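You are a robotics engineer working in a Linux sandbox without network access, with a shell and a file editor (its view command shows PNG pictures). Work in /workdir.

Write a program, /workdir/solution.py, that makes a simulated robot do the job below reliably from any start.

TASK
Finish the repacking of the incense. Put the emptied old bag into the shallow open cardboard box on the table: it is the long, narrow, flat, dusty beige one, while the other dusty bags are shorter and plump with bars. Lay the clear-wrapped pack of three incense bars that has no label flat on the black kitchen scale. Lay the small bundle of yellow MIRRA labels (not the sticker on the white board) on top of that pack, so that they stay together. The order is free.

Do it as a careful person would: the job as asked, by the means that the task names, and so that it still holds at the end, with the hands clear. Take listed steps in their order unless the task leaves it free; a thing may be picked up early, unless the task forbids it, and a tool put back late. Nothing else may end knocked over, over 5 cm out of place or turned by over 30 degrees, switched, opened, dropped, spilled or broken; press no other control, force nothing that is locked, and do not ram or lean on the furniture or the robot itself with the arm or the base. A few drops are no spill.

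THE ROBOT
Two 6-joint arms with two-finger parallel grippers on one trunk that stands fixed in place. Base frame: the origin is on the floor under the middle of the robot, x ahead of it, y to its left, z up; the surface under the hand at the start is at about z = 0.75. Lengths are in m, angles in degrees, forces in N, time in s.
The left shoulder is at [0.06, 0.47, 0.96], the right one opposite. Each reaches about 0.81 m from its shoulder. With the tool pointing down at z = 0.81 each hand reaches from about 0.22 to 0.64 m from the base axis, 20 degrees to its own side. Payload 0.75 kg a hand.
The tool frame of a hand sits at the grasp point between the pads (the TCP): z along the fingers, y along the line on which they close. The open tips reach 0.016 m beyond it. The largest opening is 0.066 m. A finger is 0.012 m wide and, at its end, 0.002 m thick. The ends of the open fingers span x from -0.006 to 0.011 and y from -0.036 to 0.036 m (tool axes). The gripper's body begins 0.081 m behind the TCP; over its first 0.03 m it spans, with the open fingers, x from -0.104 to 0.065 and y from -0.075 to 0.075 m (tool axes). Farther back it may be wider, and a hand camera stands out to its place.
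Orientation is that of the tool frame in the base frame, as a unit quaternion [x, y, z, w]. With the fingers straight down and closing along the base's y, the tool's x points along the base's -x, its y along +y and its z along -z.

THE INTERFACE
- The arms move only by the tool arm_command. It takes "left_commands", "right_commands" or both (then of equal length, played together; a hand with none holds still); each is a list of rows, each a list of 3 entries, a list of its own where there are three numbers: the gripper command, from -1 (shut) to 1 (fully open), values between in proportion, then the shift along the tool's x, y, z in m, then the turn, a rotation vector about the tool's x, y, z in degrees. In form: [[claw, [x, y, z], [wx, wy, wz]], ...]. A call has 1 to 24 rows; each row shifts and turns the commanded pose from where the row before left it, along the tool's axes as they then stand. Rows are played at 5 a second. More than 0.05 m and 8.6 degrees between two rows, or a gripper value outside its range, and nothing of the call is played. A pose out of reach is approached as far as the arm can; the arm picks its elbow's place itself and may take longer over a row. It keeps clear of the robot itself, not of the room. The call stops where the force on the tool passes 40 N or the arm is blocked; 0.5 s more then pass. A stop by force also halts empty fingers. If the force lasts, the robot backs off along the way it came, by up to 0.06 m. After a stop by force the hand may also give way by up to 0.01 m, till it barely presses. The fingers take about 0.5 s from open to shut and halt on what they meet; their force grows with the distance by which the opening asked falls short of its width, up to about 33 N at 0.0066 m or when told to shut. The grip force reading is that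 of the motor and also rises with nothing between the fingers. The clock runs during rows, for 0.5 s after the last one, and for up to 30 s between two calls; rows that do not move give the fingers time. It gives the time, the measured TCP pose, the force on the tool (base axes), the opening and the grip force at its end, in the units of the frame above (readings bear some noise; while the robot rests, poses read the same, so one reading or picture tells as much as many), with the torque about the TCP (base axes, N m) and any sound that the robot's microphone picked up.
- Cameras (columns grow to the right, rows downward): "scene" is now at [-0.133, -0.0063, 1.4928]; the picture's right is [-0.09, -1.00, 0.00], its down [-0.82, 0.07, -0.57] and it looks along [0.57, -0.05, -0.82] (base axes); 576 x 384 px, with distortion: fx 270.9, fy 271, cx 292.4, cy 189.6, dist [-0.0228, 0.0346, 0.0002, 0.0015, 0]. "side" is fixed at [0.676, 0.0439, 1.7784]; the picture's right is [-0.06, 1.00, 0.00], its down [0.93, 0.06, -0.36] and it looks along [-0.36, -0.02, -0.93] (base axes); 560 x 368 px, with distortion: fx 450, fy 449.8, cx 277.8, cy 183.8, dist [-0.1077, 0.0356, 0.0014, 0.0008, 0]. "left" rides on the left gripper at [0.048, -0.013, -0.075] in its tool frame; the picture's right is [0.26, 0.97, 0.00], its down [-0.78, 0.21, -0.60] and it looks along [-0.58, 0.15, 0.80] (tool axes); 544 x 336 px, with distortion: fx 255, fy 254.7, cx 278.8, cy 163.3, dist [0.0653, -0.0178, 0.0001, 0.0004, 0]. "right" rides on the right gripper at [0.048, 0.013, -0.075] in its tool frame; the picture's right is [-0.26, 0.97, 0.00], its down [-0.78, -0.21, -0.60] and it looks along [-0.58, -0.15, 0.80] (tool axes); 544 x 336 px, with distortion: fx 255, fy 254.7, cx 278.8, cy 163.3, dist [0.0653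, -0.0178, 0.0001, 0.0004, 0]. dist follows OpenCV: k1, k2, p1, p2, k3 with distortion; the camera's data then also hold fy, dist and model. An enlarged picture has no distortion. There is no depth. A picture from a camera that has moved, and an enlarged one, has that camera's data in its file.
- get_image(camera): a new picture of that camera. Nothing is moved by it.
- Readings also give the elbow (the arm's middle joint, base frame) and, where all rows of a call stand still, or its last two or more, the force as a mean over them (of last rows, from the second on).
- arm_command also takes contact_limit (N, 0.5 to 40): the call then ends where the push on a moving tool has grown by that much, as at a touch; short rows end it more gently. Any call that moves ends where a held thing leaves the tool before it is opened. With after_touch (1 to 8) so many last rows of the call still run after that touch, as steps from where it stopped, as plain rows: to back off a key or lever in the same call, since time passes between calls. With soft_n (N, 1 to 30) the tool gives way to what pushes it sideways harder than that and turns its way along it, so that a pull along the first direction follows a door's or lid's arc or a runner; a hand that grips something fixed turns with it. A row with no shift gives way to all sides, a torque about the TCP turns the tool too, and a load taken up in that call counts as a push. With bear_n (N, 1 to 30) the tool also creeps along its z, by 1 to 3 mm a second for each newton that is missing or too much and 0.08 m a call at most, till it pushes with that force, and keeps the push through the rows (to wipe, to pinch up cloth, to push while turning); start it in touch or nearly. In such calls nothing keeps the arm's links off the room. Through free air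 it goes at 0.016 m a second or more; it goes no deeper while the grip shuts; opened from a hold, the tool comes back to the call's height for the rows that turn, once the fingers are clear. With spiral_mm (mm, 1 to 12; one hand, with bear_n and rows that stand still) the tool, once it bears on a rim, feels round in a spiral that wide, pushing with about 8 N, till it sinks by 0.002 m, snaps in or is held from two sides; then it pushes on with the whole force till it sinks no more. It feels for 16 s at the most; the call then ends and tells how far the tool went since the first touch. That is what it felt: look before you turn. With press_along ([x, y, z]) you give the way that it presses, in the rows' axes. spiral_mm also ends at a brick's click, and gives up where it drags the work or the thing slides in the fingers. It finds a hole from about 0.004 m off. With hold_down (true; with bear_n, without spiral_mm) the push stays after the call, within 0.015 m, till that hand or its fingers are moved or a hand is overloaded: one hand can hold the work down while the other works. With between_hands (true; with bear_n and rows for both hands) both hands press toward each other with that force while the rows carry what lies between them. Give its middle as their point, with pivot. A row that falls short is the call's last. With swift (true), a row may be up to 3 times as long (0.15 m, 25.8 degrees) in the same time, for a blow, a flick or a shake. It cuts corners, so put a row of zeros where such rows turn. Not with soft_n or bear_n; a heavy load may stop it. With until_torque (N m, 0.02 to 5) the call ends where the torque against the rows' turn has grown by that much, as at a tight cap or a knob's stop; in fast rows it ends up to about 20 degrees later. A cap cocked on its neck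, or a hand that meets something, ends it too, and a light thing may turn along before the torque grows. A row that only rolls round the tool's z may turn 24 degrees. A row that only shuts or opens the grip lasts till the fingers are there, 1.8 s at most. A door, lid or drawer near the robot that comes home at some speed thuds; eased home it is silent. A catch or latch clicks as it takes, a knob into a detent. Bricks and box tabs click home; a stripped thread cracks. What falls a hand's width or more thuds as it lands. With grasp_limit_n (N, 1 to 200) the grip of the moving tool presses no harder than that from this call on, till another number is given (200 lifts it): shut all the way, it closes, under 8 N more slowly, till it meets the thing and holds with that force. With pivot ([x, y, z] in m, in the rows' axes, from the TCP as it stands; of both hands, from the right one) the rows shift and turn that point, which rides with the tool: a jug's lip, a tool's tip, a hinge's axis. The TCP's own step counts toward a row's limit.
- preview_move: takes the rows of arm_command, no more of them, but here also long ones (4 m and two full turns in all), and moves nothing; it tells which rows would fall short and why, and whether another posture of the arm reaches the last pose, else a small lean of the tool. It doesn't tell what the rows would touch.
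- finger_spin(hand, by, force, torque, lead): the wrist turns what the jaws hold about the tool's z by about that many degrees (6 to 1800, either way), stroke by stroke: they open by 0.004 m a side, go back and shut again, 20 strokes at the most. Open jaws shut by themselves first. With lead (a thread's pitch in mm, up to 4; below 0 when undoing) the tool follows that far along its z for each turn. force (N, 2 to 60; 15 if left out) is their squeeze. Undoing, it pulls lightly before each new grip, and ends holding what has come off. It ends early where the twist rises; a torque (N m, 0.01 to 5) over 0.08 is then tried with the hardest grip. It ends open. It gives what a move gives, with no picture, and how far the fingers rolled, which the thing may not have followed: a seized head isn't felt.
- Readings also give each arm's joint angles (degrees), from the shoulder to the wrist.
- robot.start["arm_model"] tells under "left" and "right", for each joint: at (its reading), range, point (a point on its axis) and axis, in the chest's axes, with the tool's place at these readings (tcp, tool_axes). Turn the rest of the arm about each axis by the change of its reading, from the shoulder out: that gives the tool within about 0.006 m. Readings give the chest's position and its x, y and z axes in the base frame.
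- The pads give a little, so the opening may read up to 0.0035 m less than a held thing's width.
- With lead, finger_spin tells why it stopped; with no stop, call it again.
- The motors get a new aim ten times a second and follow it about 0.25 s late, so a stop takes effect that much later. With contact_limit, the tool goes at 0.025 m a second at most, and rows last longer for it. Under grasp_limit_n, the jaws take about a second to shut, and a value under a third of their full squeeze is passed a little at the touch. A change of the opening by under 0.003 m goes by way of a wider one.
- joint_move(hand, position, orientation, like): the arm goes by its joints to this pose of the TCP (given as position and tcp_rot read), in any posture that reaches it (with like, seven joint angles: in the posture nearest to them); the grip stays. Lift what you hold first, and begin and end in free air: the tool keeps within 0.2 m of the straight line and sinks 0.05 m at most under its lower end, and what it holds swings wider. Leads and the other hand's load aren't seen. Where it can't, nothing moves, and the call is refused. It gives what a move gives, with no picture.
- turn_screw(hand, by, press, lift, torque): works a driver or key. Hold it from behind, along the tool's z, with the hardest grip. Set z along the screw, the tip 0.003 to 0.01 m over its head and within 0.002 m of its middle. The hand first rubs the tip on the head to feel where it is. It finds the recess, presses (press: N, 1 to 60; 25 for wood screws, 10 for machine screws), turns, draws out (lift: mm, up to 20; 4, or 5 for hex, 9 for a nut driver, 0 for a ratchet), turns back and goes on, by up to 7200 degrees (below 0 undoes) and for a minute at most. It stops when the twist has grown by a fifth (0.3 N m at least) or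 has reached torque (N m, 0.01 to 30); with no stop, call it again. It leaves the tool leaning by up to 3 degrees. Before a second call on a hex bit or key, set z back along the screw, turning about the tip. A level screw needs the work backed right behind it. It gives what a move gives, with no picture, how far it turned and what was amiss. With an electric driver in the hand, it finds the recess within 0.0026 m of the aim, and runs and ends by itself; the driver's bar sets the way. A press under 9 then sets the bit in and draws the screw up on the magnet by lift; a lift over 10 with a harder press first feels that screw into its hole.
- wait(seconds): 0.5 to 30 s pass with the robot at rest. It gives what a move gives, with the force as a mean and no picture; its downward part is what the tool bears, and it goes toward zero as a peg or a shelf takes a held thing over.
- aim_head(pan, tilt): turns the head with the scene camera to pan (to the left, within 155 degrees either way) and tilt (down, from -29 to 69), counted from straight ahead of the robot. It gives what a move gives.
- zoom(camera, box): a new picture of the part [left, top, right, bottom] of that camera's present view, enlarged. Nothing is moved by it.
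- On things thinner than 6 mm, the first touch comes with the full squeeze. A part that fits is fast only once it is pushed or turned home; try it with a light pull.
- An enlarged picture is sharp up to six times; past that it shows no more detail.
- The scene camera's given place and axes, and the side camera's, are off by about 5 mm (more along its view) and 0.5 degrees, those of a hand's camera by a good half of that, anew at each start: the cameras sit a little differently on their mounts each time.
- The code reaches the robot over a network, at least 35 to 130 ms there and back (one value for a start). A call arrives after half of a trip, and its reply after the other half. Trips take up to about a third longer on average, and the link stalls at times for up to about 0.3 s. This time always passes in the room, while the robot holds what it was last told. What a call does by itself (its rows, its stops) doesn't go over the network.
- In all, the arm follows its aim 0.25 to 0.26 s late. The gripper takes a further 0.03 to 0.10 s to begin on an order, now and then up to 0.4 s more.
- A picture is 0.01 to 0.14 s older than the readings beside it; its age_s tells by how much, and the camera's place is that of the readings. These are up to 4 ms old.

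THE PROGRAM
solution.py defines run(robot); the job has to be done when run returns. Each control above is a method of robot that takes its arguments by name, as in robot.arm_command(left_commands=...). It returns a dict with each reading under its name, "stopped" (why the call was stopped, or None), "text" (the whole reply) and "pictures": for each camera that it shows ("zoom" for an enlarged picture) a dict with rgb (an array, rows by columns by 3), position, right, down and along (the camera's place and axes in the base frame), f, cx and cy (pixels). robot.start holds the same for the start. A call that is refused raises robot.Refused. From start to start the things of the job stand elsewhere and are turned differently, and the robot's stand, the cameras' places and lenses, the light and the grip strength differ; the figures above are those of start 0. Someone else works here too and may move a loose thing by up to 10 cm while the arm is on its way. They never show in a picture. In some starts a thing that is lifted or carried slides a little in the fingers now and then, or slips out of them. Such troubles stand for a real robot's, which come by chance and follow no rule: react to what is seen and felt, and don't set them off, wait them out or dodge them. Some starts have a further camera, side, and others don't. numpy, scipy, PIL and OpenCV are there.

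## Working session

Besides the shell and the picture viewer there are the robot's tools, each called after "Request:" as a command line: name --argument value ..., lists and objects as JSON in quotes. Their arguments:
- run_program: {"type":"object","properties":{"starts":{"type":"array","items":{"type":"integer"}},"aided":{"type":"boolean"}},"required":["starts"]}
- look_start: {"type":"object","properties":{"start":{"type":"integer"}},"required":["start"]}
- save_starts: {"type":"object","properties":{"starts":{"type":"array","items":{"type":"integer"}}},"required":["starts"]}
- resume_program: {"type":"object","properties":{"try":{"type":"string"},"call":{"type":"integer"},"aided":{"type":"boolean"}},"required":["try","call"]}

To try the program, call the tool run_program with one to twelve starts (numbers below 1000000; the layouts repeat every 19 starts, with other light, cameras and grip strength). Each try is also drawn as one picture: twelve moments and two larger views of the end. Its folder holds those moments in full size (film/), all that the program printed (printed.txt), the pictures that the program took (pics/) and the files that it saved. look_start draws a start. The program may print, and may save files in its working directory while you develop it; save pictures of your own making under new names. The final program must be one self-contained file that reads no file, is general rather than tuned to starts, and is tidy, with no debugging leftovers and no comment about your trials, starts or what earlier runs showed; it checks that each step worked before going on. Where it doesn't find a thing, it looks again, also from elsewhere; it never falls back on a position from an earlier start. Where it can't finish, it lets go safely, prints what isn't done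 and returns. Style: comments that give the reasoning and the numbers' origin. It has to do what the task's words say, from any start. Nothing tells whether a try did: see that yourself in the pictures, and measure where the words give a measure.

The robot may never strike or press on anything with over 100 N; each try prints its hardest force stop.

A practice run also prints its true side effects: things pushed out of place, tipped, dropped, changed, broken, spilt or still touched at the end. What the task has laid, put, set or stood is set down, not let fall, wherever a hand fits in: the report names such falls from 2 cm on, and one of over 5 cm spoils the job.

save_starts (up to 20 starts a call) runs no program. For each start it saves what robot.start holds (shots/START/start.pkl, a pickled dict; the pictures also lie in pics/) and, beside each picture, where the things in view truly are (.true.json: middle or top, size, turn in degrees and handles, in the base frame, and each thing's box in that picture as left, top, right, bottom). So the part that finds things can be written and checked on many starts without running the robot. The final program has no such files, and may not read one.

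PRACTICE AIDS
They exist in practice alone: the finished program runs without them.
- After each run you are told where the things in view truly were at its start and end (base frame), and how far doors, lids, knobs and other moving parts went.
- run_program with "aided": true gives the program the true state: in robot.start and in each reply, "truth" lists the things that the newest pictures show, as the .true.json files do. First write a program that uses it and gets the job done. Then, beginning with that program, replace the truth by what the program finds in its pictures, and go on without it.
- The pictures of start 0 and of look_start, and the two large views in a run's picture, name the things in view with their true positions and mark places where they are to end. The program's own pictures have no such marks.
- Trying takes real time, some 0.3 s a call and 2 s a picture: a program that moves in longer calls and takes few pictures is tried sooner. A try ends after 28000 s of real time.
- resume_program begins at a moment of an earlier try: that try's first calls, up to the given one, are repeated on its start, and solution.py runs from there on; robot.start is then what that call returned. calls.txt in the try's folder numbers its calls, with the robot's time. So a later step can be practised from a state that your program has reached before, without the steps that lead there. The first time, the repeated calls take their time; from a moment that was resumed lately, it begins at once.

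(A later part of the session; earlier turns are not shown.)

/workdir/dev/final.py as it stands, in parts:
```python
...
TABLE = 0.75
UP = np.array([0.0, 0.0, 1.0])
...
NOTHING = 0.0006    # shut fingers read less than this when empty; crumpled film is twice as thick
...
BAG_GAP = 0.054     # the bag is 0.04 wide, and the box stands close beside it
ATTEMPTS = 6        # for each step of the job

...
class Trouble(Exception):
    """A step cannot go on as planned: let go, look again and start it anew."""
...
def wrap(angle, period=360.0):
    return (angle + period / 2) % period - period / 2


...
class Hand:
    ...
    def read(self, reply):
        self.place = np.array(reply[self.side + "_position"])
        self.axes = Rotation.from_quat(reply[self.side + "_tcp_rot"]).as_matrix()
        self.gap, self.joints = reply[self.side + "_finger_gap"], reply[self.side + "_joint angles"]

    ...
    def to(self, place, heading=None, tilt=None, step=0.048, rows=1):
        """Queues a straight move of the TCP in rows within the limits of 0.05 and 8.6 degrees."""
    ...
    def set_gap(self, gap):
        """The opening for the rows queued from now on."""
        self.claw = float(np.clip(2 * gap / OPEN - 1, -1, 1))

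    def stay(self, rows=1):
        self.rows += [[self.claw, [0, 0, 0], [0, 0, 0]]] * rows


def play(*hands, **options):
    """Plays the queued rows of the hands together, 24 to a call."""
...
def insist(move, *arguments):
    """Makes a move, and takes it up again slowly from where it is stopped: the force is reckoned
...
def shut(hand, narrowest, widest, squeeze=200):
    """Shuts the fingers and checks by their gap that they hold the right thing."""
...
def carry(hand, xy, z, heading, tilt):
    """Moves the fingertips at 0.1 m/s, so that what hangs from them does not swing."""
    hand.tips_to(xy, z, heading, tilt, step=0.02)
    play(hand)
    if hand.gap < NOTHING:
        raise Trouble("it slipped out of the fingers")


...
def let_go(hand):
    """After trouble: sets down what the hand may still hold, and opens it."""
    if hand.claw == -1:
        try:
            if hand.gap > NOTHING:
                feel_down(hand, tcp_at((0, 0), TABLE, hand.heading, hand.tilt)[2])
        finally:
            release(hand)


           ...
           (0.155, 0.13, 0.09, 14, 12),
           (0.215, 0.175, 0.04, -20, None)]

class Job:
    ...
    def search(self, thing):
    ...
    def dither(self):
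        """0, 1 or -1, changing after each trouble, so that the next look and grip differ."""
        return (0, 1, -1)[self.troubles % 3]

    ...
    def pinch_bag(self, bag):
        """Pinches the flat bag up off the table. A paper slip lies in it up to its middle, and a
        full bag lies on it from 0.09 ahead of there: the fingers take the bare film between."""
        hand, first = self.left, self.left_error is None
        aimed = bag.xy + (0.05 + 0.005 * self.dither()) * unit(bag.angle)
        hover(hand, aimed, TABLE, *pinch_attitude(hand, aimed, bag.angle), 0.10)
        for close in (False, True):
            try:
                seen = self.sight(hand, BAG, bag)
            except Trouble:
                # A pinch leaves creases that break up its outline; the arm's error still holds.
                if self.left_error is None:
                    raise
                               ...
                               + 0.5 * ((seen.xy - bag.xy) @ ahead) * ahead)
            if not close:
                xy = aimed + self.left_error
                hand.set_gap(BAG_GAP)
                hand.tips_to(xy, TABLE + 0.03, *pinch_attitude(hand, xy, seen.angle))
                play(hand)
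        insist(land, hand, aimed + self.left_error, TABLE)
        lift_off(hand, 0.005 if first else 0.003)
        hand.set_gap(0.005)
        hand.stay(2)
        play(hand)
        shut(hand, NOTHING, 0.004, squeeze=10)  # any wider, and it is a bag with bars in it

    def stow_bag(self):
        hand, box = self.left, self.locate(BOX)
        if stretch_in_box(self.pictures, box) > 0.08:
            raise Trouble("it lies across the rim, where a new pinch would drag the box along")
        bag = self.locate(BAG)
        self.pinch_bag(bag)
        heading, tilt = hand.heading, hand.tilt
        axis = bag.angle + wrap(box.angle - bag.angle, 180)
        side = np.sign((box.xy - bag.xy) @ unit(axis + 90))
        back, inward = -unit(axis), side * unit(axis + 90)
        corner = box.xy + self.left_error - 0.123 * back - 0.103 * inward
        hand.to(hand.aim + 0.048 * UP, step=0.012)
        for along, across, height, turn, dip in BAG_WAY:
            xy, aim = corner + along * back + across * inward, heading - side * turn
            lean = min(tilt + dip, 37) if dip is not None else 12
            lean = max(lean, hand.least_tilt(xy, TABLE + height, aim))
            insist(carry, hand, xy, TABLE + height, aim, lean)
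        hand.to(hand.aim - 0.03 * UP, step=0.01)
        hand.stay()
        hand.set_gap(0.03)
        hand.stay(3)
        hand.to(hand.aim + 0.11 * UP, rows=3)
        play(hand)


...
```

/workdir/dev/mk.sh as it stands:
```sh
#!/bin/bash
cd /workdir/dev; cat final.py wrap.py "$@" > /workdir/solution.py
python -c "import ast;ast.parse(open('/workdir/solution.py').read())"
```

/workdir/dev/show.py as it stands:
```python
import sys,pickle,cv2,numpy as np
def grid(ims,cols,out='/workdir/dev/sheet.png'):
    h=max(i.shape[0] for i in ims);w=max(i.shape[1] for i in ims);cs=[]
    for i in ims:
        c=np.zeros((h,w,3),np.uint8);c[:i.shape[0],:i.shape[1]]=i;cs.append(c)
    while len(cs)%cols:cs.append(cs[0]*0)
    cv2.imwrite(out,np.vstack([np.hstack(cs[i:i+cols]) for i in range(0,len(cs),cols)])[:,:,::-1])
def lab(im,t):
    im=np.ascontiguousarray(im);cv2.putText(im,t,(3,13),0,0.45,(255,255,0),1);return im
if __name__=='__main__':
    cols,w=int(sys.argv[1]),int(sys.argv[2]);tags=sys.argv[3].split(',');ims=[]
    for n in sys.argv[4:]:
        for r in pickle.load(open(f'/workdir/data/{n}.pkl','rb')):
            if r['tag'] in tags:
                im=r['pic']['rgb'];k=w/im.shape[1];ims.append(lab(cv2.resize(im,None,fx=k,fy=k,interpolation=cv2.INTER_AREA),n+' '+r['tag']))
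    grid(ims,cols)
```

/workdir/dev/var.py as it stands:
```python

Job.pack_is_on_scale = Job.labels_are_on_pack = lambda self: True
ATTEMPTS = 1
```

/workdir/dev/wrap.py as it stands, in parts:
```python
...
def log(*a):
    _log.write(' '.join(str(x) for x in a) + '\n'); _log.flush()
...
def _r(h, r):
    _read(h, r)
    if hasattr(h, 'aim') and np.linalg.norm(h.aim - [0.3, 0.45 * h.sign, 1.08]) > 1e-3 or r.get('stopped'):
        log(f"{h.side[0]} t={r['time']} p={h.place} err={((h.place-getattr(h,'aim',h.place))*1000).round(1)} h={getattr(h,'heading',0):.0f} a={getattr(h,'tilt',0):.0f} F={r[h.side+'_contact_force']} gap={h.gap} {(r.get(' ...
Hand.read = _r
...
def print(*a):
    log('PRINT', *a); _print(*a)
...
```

```bash
cd /workdir; cat $(ls -d runs/* | tail -1)/log.txt | cut -c1-170
```

```text
gap 0.0000 18.4 [0.5443, 0.0649, 0.7741] [ 0. -0.  1.] [-17.6, 18.2, 0.7] 0.0017 11.1 [0.507, 0.06, 0.759] 0.779 
  up 19.6 [0.5443, 0.0649, 0.7741] [  0.  -0. -39.] [-1.0, 3.6, -0.8] 0.0017 10.5 [0.507, 0.06, 0.759] 0.78 stopped in row 3 (le
gap 0.0010 21.0 [0.5445, 0.0651, 0.7742] [0. 0. 0.] [-1.8, 1.5, -0.8] 0.0017 9.9 [0.507, 0.06, 0.759] 0.78 
  up 22.4 [0.5445, 0.0651, 0.7742] [  0.   0. -40.] [-1.1, 0.6, -0.8] 0.0017 10.5 [0.507, 0.06, 0.759] 0.78 stopped in row 4 (le
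gap 0.0020 23.7 [0.5446, 0.0651, 0.7743] [0. 0. 0.] [0.4, -0.1, -0.4] 0.0025 2.8 [0.507, 0.06, 0.759] 0.78 
  up 25.1 [0.5446, 0.0652, 0.7743] [  0.   0. -40.] [-1.9, 1.4, -0.4] 0.0023 2.0 [0.507, 0.06, 0.759] 0.78 stopped in row 3 (le
gap 0.0030 26.4 [0.5446, 0.0652, 0.7743] [0. 0. 0.] [0.5, -0.7, 0.5] 0.0024 0.0 [0.507, 0.061, 0.759] 0.78 
  up 27.7 [0.5446, 0.0652, 0.7743] [  0.   0. -40.] [-0.3, 2.3, 0.3] 0.0024 0.0 [0.507, 0.061, 0.759] 0.78 stopped in row 3 (le
gap 0.0040 29.0 [0.5446, 0.0652, 0.7743] [0. 0. 0.] [0.9, 0.5, -0.6] 0.0027 0.0 [0.507, 0.061, 0.759] 0.78 
  up 30.2 [0.5446, 0.0652, 0.7743] [  0.   0. -40.] [-1.4, 2.5, 0.0] 0.0023 0.1 [0.507, 0.061, 0.759] 0.78 stopped in row 3 (le
gap 0.0060 31.6 [0.5447, 0.0653, 0.7743] [0. 0. 0.] [0.7, -0.1, -1.4] 0.0051 0.0 [0.507, 0.061, 0.759] 0.78 
  up 32.8 [0.5446, 0.0654, 0.7743] [  0.   0. -40.] [-2.8, 2.3, 0.4] 0.0062 0.0 [0.507, 0.061, 0.759] 0.78 stopped in row 3 (le
  on 34.0 [0.5442, 0.0657, 0.7741] [ -5. -15. -30.] [-4.5, 4.9, -0.2] 0.0066 0.0 [0.507, 0.061, 0.759] 0.78 stopped in row 3 (le
  on 35.1 [0.5441, 0.0659, 0.774] [ -5. -15. -30.] [-4.5, 6.1, 0.3] 0.007 0.1 [0.507, 0.061, 0.759] 0.78 stopped in row 3 (le
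  on 36.2 [0.544, 0.0662, 0.7739] [ -5. -15. -30.] [-3.4, 4.8, -0.9] 0.0071 0.1 [0.507, 0.061, 0.759] 0.78 stopped in row 3 (le
held 39.8 [0.5443, 0.0662, 0.7743] [0. 0. 0.] [-3.2, 3.3, -0.3] 0.0071 0.2 [0.507, 0.061, 0.759] 0.78 
```

```bash
cd /workdir; python - <<'E'
import glob,re
for d in sorted(glob.glob('runs/0[234]*_start*')):
    try: L=open(d+'/log.txt').read().split('\n')
    except: continue
    if int(d[5:8]) in (23,24,26,28,30,31,32,34,35,36,37,42,43,48,46,20,21): continue
    k=[i for i,l in enumerate(L) if 'sight empty bag' in l]
    if not k: continue
    rows=[l for l in L[k[0]:] if l.startswith('l t=') and 'gap=' in l]
    g=[float(re.search(r'gap=(-?[\d.]+)',l).group(1)) for l in rows]
    j=[i for i,x in enumerate(g) if x<0.0035]
    if not j: continue
    j=j[0]; held=[]
    for l,x in zip(rows[j:],g[j:]):
        if x>0.0035: break
        held.append(('!' if 'force on' in l else '')+'%.0f'%(x*1e4))
    p=re.search(r'p=\[([^\]]*)\]',rows[j]).group(1).split()
    print(d[5:].replace('start',''),'%.3f %.3f'%(float(p[0]),float(p[2])),re.search(r'a=\d+',rows[j]).group(0),' '.join(held[:9]),end=' || ')
E
```

```text
022_100 0.540 0.769 a=18 20 20 20 20 20 20 20 || 022_101 0.531 0.768 a=13 18 18 18 18 18 18 18 || 022_102 0.537 0.768 a=17 12 12 12 12 12 12 !12 !12 !12 || 022_103 0.532 0.767 a=2 15 !15 !15 !28 || 022_108 0.535 0.769 a=15 19 19 19 18 18 18 18 || 022_109 0.536 0.766 a=15 16 16 16 16 16 16 16 || 022_110 0.581 0.766 a=21 18 18 18 18 18 18 18 || 022_111 0.564 0.771 a=30 17 17 !17 17 17 17 17 17 || 022_112 0.528 0.769 a=18 17 17 17 17 17 17 17 || 022_113 0.522 0.768 a=16 16 16 16 16 16 16 16 || 022_114 0.526 0.765 a=1 20 20 20 20 20 20 20 || 022_115 0.526 0.766 a=15 16 16 16 16 16 16 16 || 025_120 0.524 0.768 a=12 20 20 20 20 20 20 20 20 || 025_121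 0.528 0.768 a=15 17 17 17 17 17 17 17 17 || 025_122 0.535 0.767 a=8 17 17 17 17 17 17 17 17 17 || 025_123 0.522 0.769 a=15 18 !18 18 18 18 || 025_124 0.531 0.770 a=15 16 16 16 16 16 16 16 16 || 025_125 0.522 0.767 a=13 16 16 16 16 16 16 16 16 16 || 025_126 0.592 0.766 a=2 14 14 14 14 14 14 14 14 || 025_127 0.532 0.771 a=12 21 16 16 16 16 16 16 16 || 025_128 0.534 0.766 a=14 15 15 15 15 15 15 15 15 15 || 027_120 0.524 0.770 a=12 18 19 19 19 18 18 18 18 || 027_123 0.522 0.767 a=15 18 !18 18 !18 !18 !18 !18 18 18 || 027_125 0.523 0.767 a=13 16 16 16 || 027_127 0.535 0.781 a=12 19 19 19 19 19 19 15 15 || 027_128 0.540 0.770 a=16 15 15 15 15 15 15 15 15 || 027_129 0.589 0.767 a=20 18 18 18 18 18 18 18 18 || 027_130 0.577 0.771 a=29 16 16 16 16 16 16 16 16 || 027_133 0.530 0.765 a=2 16 16 16 16 16 16 16 17 || 029_111 0.563 0.775 a=40 15 15 15 15 15 15 15 15 || 029_120 0.521 0.769 a=21 20 20 20 19 19 19 19 20 || 029_123 0.522 0.769 a=23 17 17 17 17 17 17 17 17 || 029_125 0.521 0.768 a=21 18 18 18 18 18 18 18 18 || 029_126 0.591 0.767 a=8 16 16 16 16 16 16 16 16 || 029_128 0.529 0.767 a=22 17 17 17 17 17 17 17 17 || 029_129 0.582 0.766 a=28 16 16 16 16 16 16 16 16 || 029_130 0.573 0.773 a=38 16 !16 !16 !16 16 16 16 || 033_107 0.573 0.768 a=0 18 18 18 18 18 18 18 18 || 033_110 0.580 0.767 a=21 14 13 !13 !13 !13 !13 || 033_111 0.563 0.771 a=30 19 20 !20 20 20 20 20 20 16 || 033_123 0.519 0.768 a=15 15 15 15 15 15 15 15 15 || 033_126 0.590 0.767 a=2 16 16 16 16 16 16 16 16 || 033_128 0.529 0.771 a=14 17 17 17 17 17 17 17 17 || 033_129 0.585 0.767 a=20 17 17 17 18 18 18 17 17 || 033_130 0.575 0.771 a=29 17 17 17 17 17 17 17 17 || 038_107 0.578 0.768 a=12 16 16 16 16 16 16 16 16 || 038_110 0.580 0.766 a=21 16 16 !16 !16 !16 || 038_111 0.564 0.771 a=30 17 !17 !17 17 17 17 || 038_123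 0.521 0.769 a=15 19 19 19 19 19 19 19 19 || 038_125 0.522 0.767 a=13 17 17 17 17 17 17 17 17 || 038_126 0.590 0.769 a=12 15 15 15 15 17 18 18 18 || 038_128 0.534 0.772 a=14 18 18 18 18 18 18 18 18 || 038_130 0.576 0.775 a=29 17 17 17 17 17 17 17 17 || 039_110 0.578 0.767 a=21 17 !17 !17 17 17 17 17 || 039_111 0.562 0.774 a=30 15 15 15 15 15 !15 !15 15 15 || 039_129 0.585 0.771 a=20 20 20 20 20 20 20 20 20 || 039_130 0.574 0.774 a=30 18 18 18 18 18 18 18 18 || 039_148 0.580 0.768 a=20 18 18 18 18 18 18 18 18 || 039_149 0.575 0.776 a=31 21 21 21 21 21 21 21 21 || 040_110 0.585 0.766 a=23 17 17 17 || 040_111 0.569 0.774 a=32 19 19 19 || 040_129 0.588 0.766 a=22 16 16 16 || 040_130 0.584 0.772 a=31 16 16 16 || 040_148 0.583 0.766 a=22 16 16 16 || 040_149 0.584 0.773 a=34 18 18 18 || 041_107 0.598 0.770 a=12 20 20 20 20 20 20 20 20 || 041_110 0.586 0.766 a=25 17 17 !17 17 !17 !17 !17 !17 17 || 041_111 0.591 0.772 a=35 15 15 15 15 15 15 15 15 || 041_120 0.539 0.777 a=16 19 19 19 19 19 19 19 19 || 041_123 0.540 0.768 a=19 19 19 19 19 19 19 19 19 || 041_129 0.590 0.767 a=25 16 16 16 16 16 16 16 16 || 044_102 0.551 0.772 a=26 19 19 19 19 19 19 19 19 || 044_107 0.598 0.770 a=12 19 19 19 19 19 19 19 19 || 044_110 0.587 0.772 a=19 18 18 18 18 18 18 18 18 || 044_111 0.591 0.777 a=41 17 17 17 !17 !17 !17 !17 !17 || 044_123 0.541 0.774 a=16 16 16 16 16 16 16 16 17 || 044_129 0.590 0.769 a=21 14 14 14 14 14 14 14 14 || 044_130 0.592 0.783 a=43 16 !16 16 16 16 16 16 16 16 || 044_149 0.594 0.784 a=47 1 || 047_110 0.595 0.768 a=20 18 18 18 18 18 18 18 18 || 047_111 0.596 0.773 a=30 19 19 16 16 16 16 16 16 18 || 047_120 0.544 0.773 a=23 20 !20 !20 !20 !20 !20 || 047_126 0.608 0.768 a=12 16 16 16 16 16 16 16 16 || 047_129 0.599 0.767 a=24 17 17 17 17 17 17 17 17 || 047_131 0.556 0.770 a=24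 17 !17 !17 !17 !17 !17 || 047_149 0.604 0.772 a=33 17 18 18 18 18 18 16 19 || 047_205 0.607 0.768 a=27 17 17 17 17 17 17 17 17 || 
```

```bash
cd /workdir; python - <<'E'
s=open('dev/final.py').read()
def rep(a,b):
    global s
    assert s.count(a)==1,a
    s=s.replace(a,b)
rep('''        hand.set_gap(0.005)
        hand.stay(2)
        play(hand)
        shut(hand, NOTHING, 0.004, squeeze=10)  # any wider, and it is a bag with bars in it
''','''        for gap in (0.006, PINCH):
            hand.set_gap(gap)
            hand.stay(3)
            play(hand)
        if hand.gap > 0.005:
            raise Trouble("what the fingers hold is too thick for an empty bag")
''')
rep("ATTEMPTS = 6 ","PINCH = 0.002\nAHEAD = 0.043\nATTEMPTS = 6 ")
rep("(0.05 + 0.005 * self.dither())","(AHEAD + 0.005 * self.dither())")
rep("    if hand.claw == -1:","    if hand.claw < -0.85:")
rep('''        hand.to(hand.aim - 0.03 * UP, step=0.01)
''','''        hand.to(hand.aim - 0.02 * UP, step=0.01)
''')
rep("(0.215, 0.175, 0.04, -20, None)]","(0.21, 0.17, 0.05, -20, None)]")
rep("            insist(carry, hand, xy, TABLE + height, aim, lean)","            carry(hand, xy, TABLE + height, aim, lean)")
open('dev/final.py','w').write(s)
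w=open('dev/wrap.py').read()
w=w.replace("gap={h.gap} ","gap={h.gap} G={r[h.side+'_grasp_force']} ")
open('dev/wrap.py','w').write(w)
E
cat > dev/gs.py <<'E'
import glob,re,sys
for d in sorted(glob.glob(f'/workdir/runs/{sys.argv[1]}_start*')):
    rows=[l for l in open(d+'/log.txt') if l.startswith('l t=') and 'gap=' in l]
    print(d.split('start')[1],' '.join(('!' if 'force on' in l else '?' if 'stopped' in l else '')+'%.0f/%.0f'%(1e4*float(re.search(r'gap=(-?[\d.]+)',l).group(1)),float(re.search(r'G=(-?[\d.]+)',l).group(1))) for l in rows if float(re.search(r'gap=(-?[\d.]+)',l).group(1))<0.01))
E
dev/mk.sh var.py
```

```text
(no output)
```

Request:
run_program --starts '[120,131,110,111,205,126]' --aided true

```text
start 120: the program ran to its end; ended at 41 s after 32 calls; force stops 0; side effects: none; picture: runs/049_start120/film.png
truly, at the start (base frame, m): empty dusty bag middle [0.504, 0.066, 0.756]; order box top [0.418, 0.226, 0.756], turned -89.0 degrees; unlabelled incense pack middle [0.384, -0.078, 0.756], turned 66.0 degrees; kitchen scale pan top [0.468, -0.3, 0.768], turned -90.0 degrees; bundle of mirra labels middle [0.561, -0.073, 0.755], turned -55.0 degrees; open order box middle [0.418, 0.226, 0.787], turned -89.0 degrees; label slip middle [0.479, 0.065, 0.751], its own corners [[0.455, 0.074, 0.751], [0.456, 0.053, 0.751], [0.504, 0.057, 0.751], [0.502, 0.077, 0.751]], 100% lying open; kitchen scale tare button middle [0.364, -0.355, 0.769], slid to -0.0 (shut 0.0, open 0.002); kitchen scale middle [0.45, -0.3, 0.759], turned -90.0 degrees; sealed bundle of cellophane bags middle [0.404, 0.421, 0.752], its own corners [[0.294, 0.518, 0.753], [0.262, 0.456, 0.753], [0.514, 0.324, 0.752], [0.547, 0.387, 0.753]], 100%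 lying open; new cellophane bag middle [0.399, 0.427, 0.755]; packing tape roll middle [0.387, -0.471, 0.774], turned -90.0 degrees; pino incense bar middle [0.69, 0.055, 0.756], turned -82.0 degrees; pino incense bar middle [0.695, 0.039, 0.756], turned -82.0 degrees; dusty pino bag middle [0.705, 0.049, 0.757]
truly, at the end (base frame, m): empty dusty bag middle [0.336, 0.286, 0.793]; order box top [0.416, 0.227, 0.756], turned -88.0 degrees; unlabelled incense pack middle [0.384, -0.078, 0.756], turned 66.0 degrees; kitchen scale pan top [0.468, -0.3, 0.768], turned -90.0 degrees; bundle of mirra labels middle [0.561, -0.073, 0.755], turned -55.0 degrees; packing tape roll middle [0.387, -0.471, 0.774], turned -90.0 degrees; kitchen scale tare button middle [0.364, -0.355, 0.769], slid to -0.0 (shut 0.0, open 0.002); new cellophane bag middle [0.399, 0.427, 0.755]; sealed bundle of cellophane bags middle [0.404, 0.421, 0.752], its own corners [[0.294, 0.518, 0.753], [0.262, 0.456, 0.753], [0.514, 0.324, 0.752], [0.547, 0.387, 0.753]], 100% lying open; crumpled empty bag middle [0.398, 0.552, 0.762]; label slip middle [0.331, 0.294, 0.772], its own corners [[0.354, 0.301, 0.763], [0.351, 0.28, 0.763], [0.308, 0.286, 0.782], [0.311, 0.307, 0.782]], 100% lying open; crumpled empty bag middle [0.459, 0.482, 0.757]; kitchen scale middle [0.45, -0.3, 0.759], turned -90.0 degrees; open order box middle [0.416, 0.226, 0.787], turned -88.0 degrees; pino incense bar middle [0.456, 0.241, 0.763], turned 55.0 degrees; mobile phone middle [0.525, -0.565, 0.754], turned -82.0 degrees
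truly, parts that move: kitchen scale tare button slides from 0 (shut) to 2 (open) mm: -0 at the start, -0 to -0 on the way, -0 at the end
All three steps are done.

start 131: the program ran to its end; ended at 41 s after 32 calls; force stops 0; side effects: none; picture: runs/049_start131/film.png
truly, at the start (base frame, m): empty dusty bag middle [0.504, 0.067, 0.756]; order box top [0.418, 0.226, 0.756], turned -89.0 degrees; unlabelled incense pack middle [0.373, -0.108, 0.756], turned 0.0 degrees; kitchen scale pan top [0.468, -0.3, 0.768], turned -90.0 degrees; bundle of mirra labels middle [0.626, -0.227, 0.755], turned -9.0 degrees; open order box middle [0.418, 0.226, 0.787], turned -89.0 degrees; label slip middle [0.479, 0.065, 0.751], its own corners [[0.455, 0.074, 0.751], [0.456, 0.053, 0.751], [0.504, 0.057, 0.751], [0.502, 0.078, 0.751]], 100% lying open; kitchen scale tare button middle [0.364, -0.355, 0.769], slid to -0.0 (shut 0.0, open 0.002); kitchen scale middle [0.45, -0.3, 0.759], turned -90.0 degrees; packing tape roll middle [0.387, -0.471, 0.774], turned -90.0 degrees; sealed bundle of cellophane bags middle [0.404, 0.421, 0.752], its own corners [[0.294, 0.518, 0.753], [0.261, 0.456, 0.753], [0.514, 0.325, 0.752], [0.547, 0.387, 0.753]], 100% lying open; new cellophane bag middle [0.399, 0.427, 0.755]; pino incense bar middle [0.69, 0.055, 0.756], turned -82.0 degrees; pino incense bar middle [0.695, 0.04, 0.756], turned -82.0 degrees; dusty pino bag middle [0.705, 0.049, 0.757]
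truly, at the end (base frame, m): empty dusty bag middle [0.345, 0.252, 0.777]; order box top [0.415, 0.231, 0.756], turned -87.0 degrees; unlabelled incense pack middle [0.373, -0.108, 0.756], turned 0.0 degrees; kitchen scale pan top [0.468, -0.3, 0.768], turned -90.0 degrees; bundle of mirra labels middle [0.626, -0.227, 0.755], turned -9.0 degrees; packing tape roll middle [0.387, -0.471, 0.774], turned -90.0 degrees; kitchen scale tare button middle [0.364, -0.355, 0.769], slid to -0.0 (shut 0.0, open 0.002); new cellophane bag middle [0.399, 0.428, 0.755]; sealed bundle of cellophane bags middle [0.404, 0.421, 0.752], its own corners [[0.294, 0.518, 0.753], [0.261, 0.456, 0.753], [0.514, 0.325, 0.752], [0.547, 0.387, 0.753]], 100% lying open; crumpled empty bag middle [0.398, 0.553, 0.762]; crumpled empty bag middle [0.459, 0.482, 0.757]; kitchen scale middle [0.45, -0.3, 0.759], turned -90.0 degrees; open order box middle [0.415, 0.23, 0.787], turned -87.0 degrees; label slip middle [0.371, 0.207, 0.765], its own corners [[0.396, 0.202, 0.758], [0.388, 0.189, 0.773], [0.346, 0.213, 0.772], [0.354, 0.225, 0.757]], 88% lying open; pino incense bar middle [0.439, 0.224, 0.763], turned 39.0 degrees; mobile phone middle [0.525, -0.565, 0.754], turned -82.0 degrees
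truly, parts that move: kitchen scale tare button slides from 0 (shut) to 2 (open) mm: -0 at the start, -0 to -0 on the way, -0 at the end
All three steps are done.

start 110: the program ran to its end; ended at 43 s after 34 calls; force stops 0; side effects: none; picture: runs/049_start110/film.png
truly, at the start (base frame, m): empty dusty bag middle [0.554, 0.117, 0.756]; order box top [0.456, 0.272, 0.756], turned -92.0 degrees; unlabelled incense pack middle [0.454, -0.057, 0.756], turned -38.0 degrees; kitchen scale pan top [0.518, -0.25, 0.768], turned -90.0 degrees; bundle of mirra labels middle [0.638, -0.105, 0.755], turned -2.0 degrees; open order box middle [0.456, 0.272, 0.787], turned -92.0 degrees; kitchen scale tare button middle [0.414, -0.305, 0.769], slid to -0.0 (shut 0.0, open 0.002); label slip middle [0.529, 0.115, 0.751], its own corners [[0.505, 0.124, 0.751], [0.506, 0.103, 0.751], [0.554, 0.107, 0.751], [0.552, 0.128, 0.751]], 100% lying open; kitchen scale middle [0.5, -0.25, 0.759], turned -90.0 degrees; packing tape roll middle [0.437, -0.421, 0.774], turned -90.0 degrees; sealed bundle of cellophane bags middle [0.454, 0.471, 0.752], its own corners [[0.344, 0.568, 0.753], [0.311, 0.506, 0.753], [0.564, 0.375, 0.752], [0.597, 0.437, 0.753]], 100% lying open; new cellophane bag middle [0.449, 0.477, 0.755]; crumpled empty bag middle [0.509, 0.532, 0.757]; pino incense bar middle [0.74, 0.105, 0.756], turned -82.0 degrees
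truly, at the end (base frame, m): empty dusty bag middle [0.369, 0.321, 0.799]; order box top [0.452, 0.281, 0.756], turned -90.0 degrees; unlabelled incense pack middle [0.454, -0.057, 0.756], turned -38.0 degrees; kitchen scale pan top [0.518, -0.25, 0.768], turned -90.0 degrees; bundle of mirra labels middle [0.638, -0.105, 0.755], turned -2.0 degrees; label slip middle [0.341, 0.309, 0.779], its own corners [[0.35, 0.322, 0.758], [0.355, 0.302, 0.758], [0.333, 0.295, 0.8], [0.327, 0.315, 0.8]], 61% lying open; packing tape roll middle [0.437, -0.421, 0.774], turned -90.0 degrees; new cellophane bag middle [0.449, 0.477, 0.755]; kitchen scale tare button middle [0.414, -0.305, 0.769], slid to -0.0 (shut 0.0, open 0.002); sealed bundle of cellophane bags middle [0.454, 0.471, 0.752], its own corners [[0.344, 0.568, 0.753], [0.311, 0.506, 0.753], [0.564, 0.375, 0.752], [0.596, 0.437, 0.753]], 100% lying open; crumpled empty bag middle [0.448, 0.603, 0.762]; open order box middle [0.452, 0.28, 0.787], turned -90.0 degrees; crumpled empty bag middle [0.509, 0.532, 0.757]; dusty pino bag middle [0.489, 0.276, 0.775]; pino incense bar middle [0.495, 0.279, 0.775], turned -33.0 degrees; new cellophane bag middle [0.488, -0.625, 0.75]
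truly, parts that move: kitchen scale tare button slides from 0 (shut) to 2 (open) mm: -0 at the start, -0 to -0 on the way, -0 at the end
All three steps are done.

start 111: the program ran to its end; ended at 43 s after 32 calls; force stops 0; side effects: none; picture: runs/049_start111/film.png
truly, at the start (base frame, m): empty dusty bag middle [0.554, 0.067, 0.756]; order box top [0.468, 0.226, 0.756], turned -89.0 degrees; unlabelled incense pack middle [0.438, -0.093, 0.756], turned -106.0 degrees; kitchen scale pan top [0.518, -0.3, 0.768], turned -90.0 degrees; bundle of mirra labels middle [0.63, -0.118, 0.755], turned -166.0 degrees; open order box middle [0.468, 0.226, 0.787], turned -89.0 degrees; label slip middle [0.529, 0.065, 0.751], its own corners [[0.505, 0.074, 0.751], [0.506, 0.053, 0.751], [0.554, 0.057, 0.751], [0.552, 0.078, 0.751]], 100% lying open; kitchen scale tare button middle [0.414, -0.355, 0.769], slid to -0.0 (shut 0.0, open 0.002); kitchen scale middle [0.5, -0.3, 0.759], turned -90.0 degrees; sealed bundle of cellophane bags middle [0.454, 0.421, 0.752], its own corners [[0.344, 0.518, 0.753], [0.311, 0.456, 0.753], [0.564, 0.325, 0.752], [0.597, 0.387, 0.753]], 100% lying open; new cellophane bag middle [0.449, 0.427, 0.755]
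truly, at the end (base frame, m): empty dusty bag middle [0.373, 0.282, 0.797]; order box top [0.46, 0.237, 0.757], turned -85.0 degrees; unlabelled incense pack middle [0.438, -0.093, 0.756], turned -106.0 degrees; kitchen scale pan top [0.518, -0.3, 0.768], turned -90.0 degrees; bundle of mirra labels middle [0.63, -0.118, 0.755], turned -166.0 degrees; packing tape roll middle [0.437, -0.471, 0.774], turned -90.0 degrees; label slip middle [0.347, 0.297, 0.782], its own corners [[0.356, 0.308, 0.76], [0.353, 0.287, 0.759], [0.338, 0.287, 0.804], [0.341, 0.307, 0.805]], 43% lying open; kitchen scale tare button middle [0.414, -0.355, 0.769], slid to -0.0 (shut 0.0, open 0.002); new cellophane bag middle [0.444, 0.434, 0.755]; sealed bundle of cellophane bags middle [0.454, 0.422, 0.752], its own corners [[0.344, 0.518, 0.753], [0.311, 0.456, 0.753], [0.564, 0.325, 0.752], [0.596, 0.387, 0.753]], 100% lying open; crumpled empty bag middle [0.448, 0.553, 0.762]; crumpled empty bag middle [0.508, 0.483, 0.756]; open order box middle [0.46, 0.237, 0.788], turned -85.0 degrees; kitchen scale middle [0.5, -0.3, 0.759], turned -90.0 degrees; dusty pino bag middle [0.491, 0.226, 0.764]; pino incense bar middle [0.496, 0.233, 0.763], turned 53.0 degrees
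truly, parts that move: kitchen scale tare button slides from 0 (shut) to 2 (open) mm: -0 at the start, -0 to -0 on the way, -0 at the end
All three steps are done.

start 205: the program ran to its end; ended at 41 s after 33 calls; force stops 0; side effects: none; picture: runs/049_start205/film.png
truly, at the start (base frame, m): empty dusty bag middle [0.554, 0.116, 0.756]; order box top [0.456, 0.272, 0.756], turned -92.0 degrees; unlabelled incense pack middle [0.454, -0.057, 0.756], turned -38.0 degrees; kitchen scale pan top [0.518, -0.25, 0.768], turned -90.0 degrees; bundle of mirra labels middle [0.638, -0.105, 0.755], turned -2.0 degrees; kitchen scale tare button middle [0.414, -0.305, 0.769], slid to -0.0 (shut 0.0, open 0.002); open order box middle [0.456, 0.272, 0.787], turned -92.0 degrees; label slip middle [0.529, 0.115, 0.751], its own corners [[0.505, 0.124, 0.751], [0.506, 0.103, 0.751], [0.554, 0.107, 0.751], [0.552, 0.127, 0.751]], 100% lying open; kitchen scale middle [0.5, -0.25, 0.759], turned -90.0 degrees; packing tape roll middle [0.437, -0.421, 0.774], turned -90.0 degrees
truly, at the end (base frame, m): empty dusty bag middle [0.385, 0.327, 0.792]; order box top [0.45, 0.28, 0.756], turned -90.0 degrees; unlabelled incense pack middle [0.454, -0.057, 0.756], turned -38.0 degrees; kitchen scale pan top [0.518, -0.25, 0.768], turned -90.0 degrees; bundle of mirra labels middle [0.638, -0.105, 0.755], turned -2.0 degrees; packing tape roll middle [0.437, -0.421, 0.774], turned -90.0 degrees; label slip middle [0.387, 0.336, 0.76], its own corners [[0.406, 0.354, 0.761], [0.413, 0.334, 0.76], [0.367, 0.319, 0.761], [0.361, 0.339, 0.761]], 100% lying open; new cellophane bag middle [0.449, 0.477, 0.755]; sealed bundle of cellophane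 bags middle [0.454, 0.471, 0.752], its own corners [[0.344, 0.568, 0.753], [0.312, 0.506, 0.753], [0.564, 0.375, 0.752], [0.597, 0.437, 0.753]], 100% lying open; kitchen scale tare button middle [0.414, -0.305, 0.769], slid to -0.0 (shut 0.0, open 0.002); crumpled empty bag middle [0.448, 0.602, 0.762]; open order box middle [0.45, 0.279, 0.787], turned -90.0 degrees; crumpled empty bag middle [0.509, 0.532, 0.757]; pino incense bar middle [0.499, 0.265, 0.787], turned 41.0 degrees; dusty pino bag middle [0.501, 0.267, 0.783]; pino incense bar middle [0.502, 0.273, 0.773], turned 41.0 degrees
truly, parts that move: kitchen scale tare button slides from 0 (shut) to 2 (open) mm: -0 at the start, -0 to -0 on the way, -0 at the end
All three steps are done.

start 126: the program ran to its end; ended at 38 s after 32 calls; force stops 0; side effects: none; picture: runs/049_start126/film.png
truly, at the start (base frame, m): empty dusty bag middle [0.554, 0.217, 0.756]; order box top [0.468, 0.376, 0.756], turned -89.0 degrees; unlabelled incense pack middle [0.379, 0.015, 0.756], turned 69.0 degrees; kitchen scale pan top [0.518, -0.15, 0.768], turned -90.0 degrees; bundle of mirra labels middle [0.617, 0.122, 0.755], turned -101.0 degrees; kitchen scale tare button middle [0.414, -0.205, 0.769], slid to -0.0 (shut 0.0, open 0.002); kitchen scale middle [0.5, -0.15, 0.759], turned -90.0 degrees; packing tape roll middle [0.437, -0.321, 0.774], turned -90.0 degrees; open order box middle [0.468, 0.376, 0.787], turned -89.0 degrees; label slip middle [0.529, 0.215, 0.751], its own corners [[0.505, 0.224, 0.751], [0.506, 0.203, 0.751], [0.554, 0.207, 0.751], [0.552, 0.228, 0.751]], 100% lying open
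truly, at the end (base frame, m): empty dusty bag middle [0.4, 0.4, 0.778]; order box top [0.46, 0.382, 0.756], turned -88.0 degrees; unlabelled incense pack middle [0.379, 0.015, 0.756], turned 69.0 degrees; kitchen scale pan top [0.518, -0.15, 0.768], turned -90.0 degrees; bundle of mirra labels middle [0.617, 0.122, 0.755], turned -101.0 degrees; open order box middle [0.46, 0.381, 0.787], turned -88.0 degrees; label slip middle [0.435, 0.338, 0.765], its own corners [[0.459, 0.33, 0.756], [0.453, 0.321, 0.775], [0.412, 0.346, 0.774], [0.417, 0.355, 0.756]], 67% lying open; packing tape roll middle [0.437, -0.321, 0.774], turned -90.0 degrees; dusty pino bag middle [0.493, 0.389, 0.774]; pino incense bar middle [0.494, 0.398, 0.77], turned 47.0 degrees; new cellophane bag middle [0.449, 0.578, 0.755]; sealed bundle of cellophane bags middle [0.454, 0.571, 0.752], its own corners [[0.344, 0.668, 0.753], [0.311, 0.606, 0.753], [0.564, 0.475, 0.752], [0.597, 0.537, 0.753]], 100% lying open; new cellophane bag middle [0.488, -0.525, 0.75]; pino incense bar middle [0.537, 0.336, 0.796], turned 56.0 degrees; tape strip middle [0.3, 0.236, 0.75], turned -96.0 degrees; pino label slip middle [0.526, 0.357, 0.769], its own corners [[0.498, 0.364, 0.767], [0.523, 0.385, 0.762], [0.554, 0.349, 0.769], [0.53, 0.332, 0.782]], 100% lying open
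truly, parts that move: kitchen scale tare button slides from 0 (shut) to 2 (open) mm: -0 at the start, -0 to -0 on the way, -0 at the end
All three steps are done.
```

```bash
cd /workdir; python dev/gs.py 049; python dev/ends.py 049 3 400 | sed 's/pack.*| //'
```

```text
110 58/0 18/2 18/2 18/2 18/2 18/2 18/2 18/2 20/2
111 57/0 21/1 21/2 21/2 21/2 21/1 21/1 20/1 18/1
120 51/0 19/2 19/2 19/2 19/2 19/2 19/2 19/2 19/2
126 56/0 19/2 19/2 19/2 19/2 19/2 19/2 19/2 19/2
131 55/0 17/1 17/1 17/1 17/1 17/1 17/1 17/0 20/1
205 18/12 21/2 21/2 21/2 21/1 21/2 21/2 21/2 21/2
110 None t 36.7 mid (206,143,49) top 89 (130,122,26) (156,157,45) (244,113,61) (249,143,80) pino (86,99,25) str 0.272
111 None t 35.4 mid (205,155,47) top 91 (126,126,46) (141,110,25) (217,197,10) (248,140,74) pino (93,89,14) str 0.247
120 None t 34.8 mid (200,165,43) top 80 (127,130,19) (135,116,33) (244,194,71) (248,158,77) pino (-159,-83,7) str 0.239
126 None t 32.4 mid (182,124,28) top 54 (120,49,6) (135,36,44) (180,178,41) (233,127,37) pino (89,109,24) str 0.271
131 None t 34.1 mid (191,128,27) top 48 (130,133,40) (141,52,43) (232,168,27) (248,132,36) pino (-157,-92,7) str 0.213
205 None t 34.8 mid (188,150,42) top 76 (103,142,59) (120,112,40) (237,122,59) (243,159,51) pino (72,91,33) str 0.263
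```

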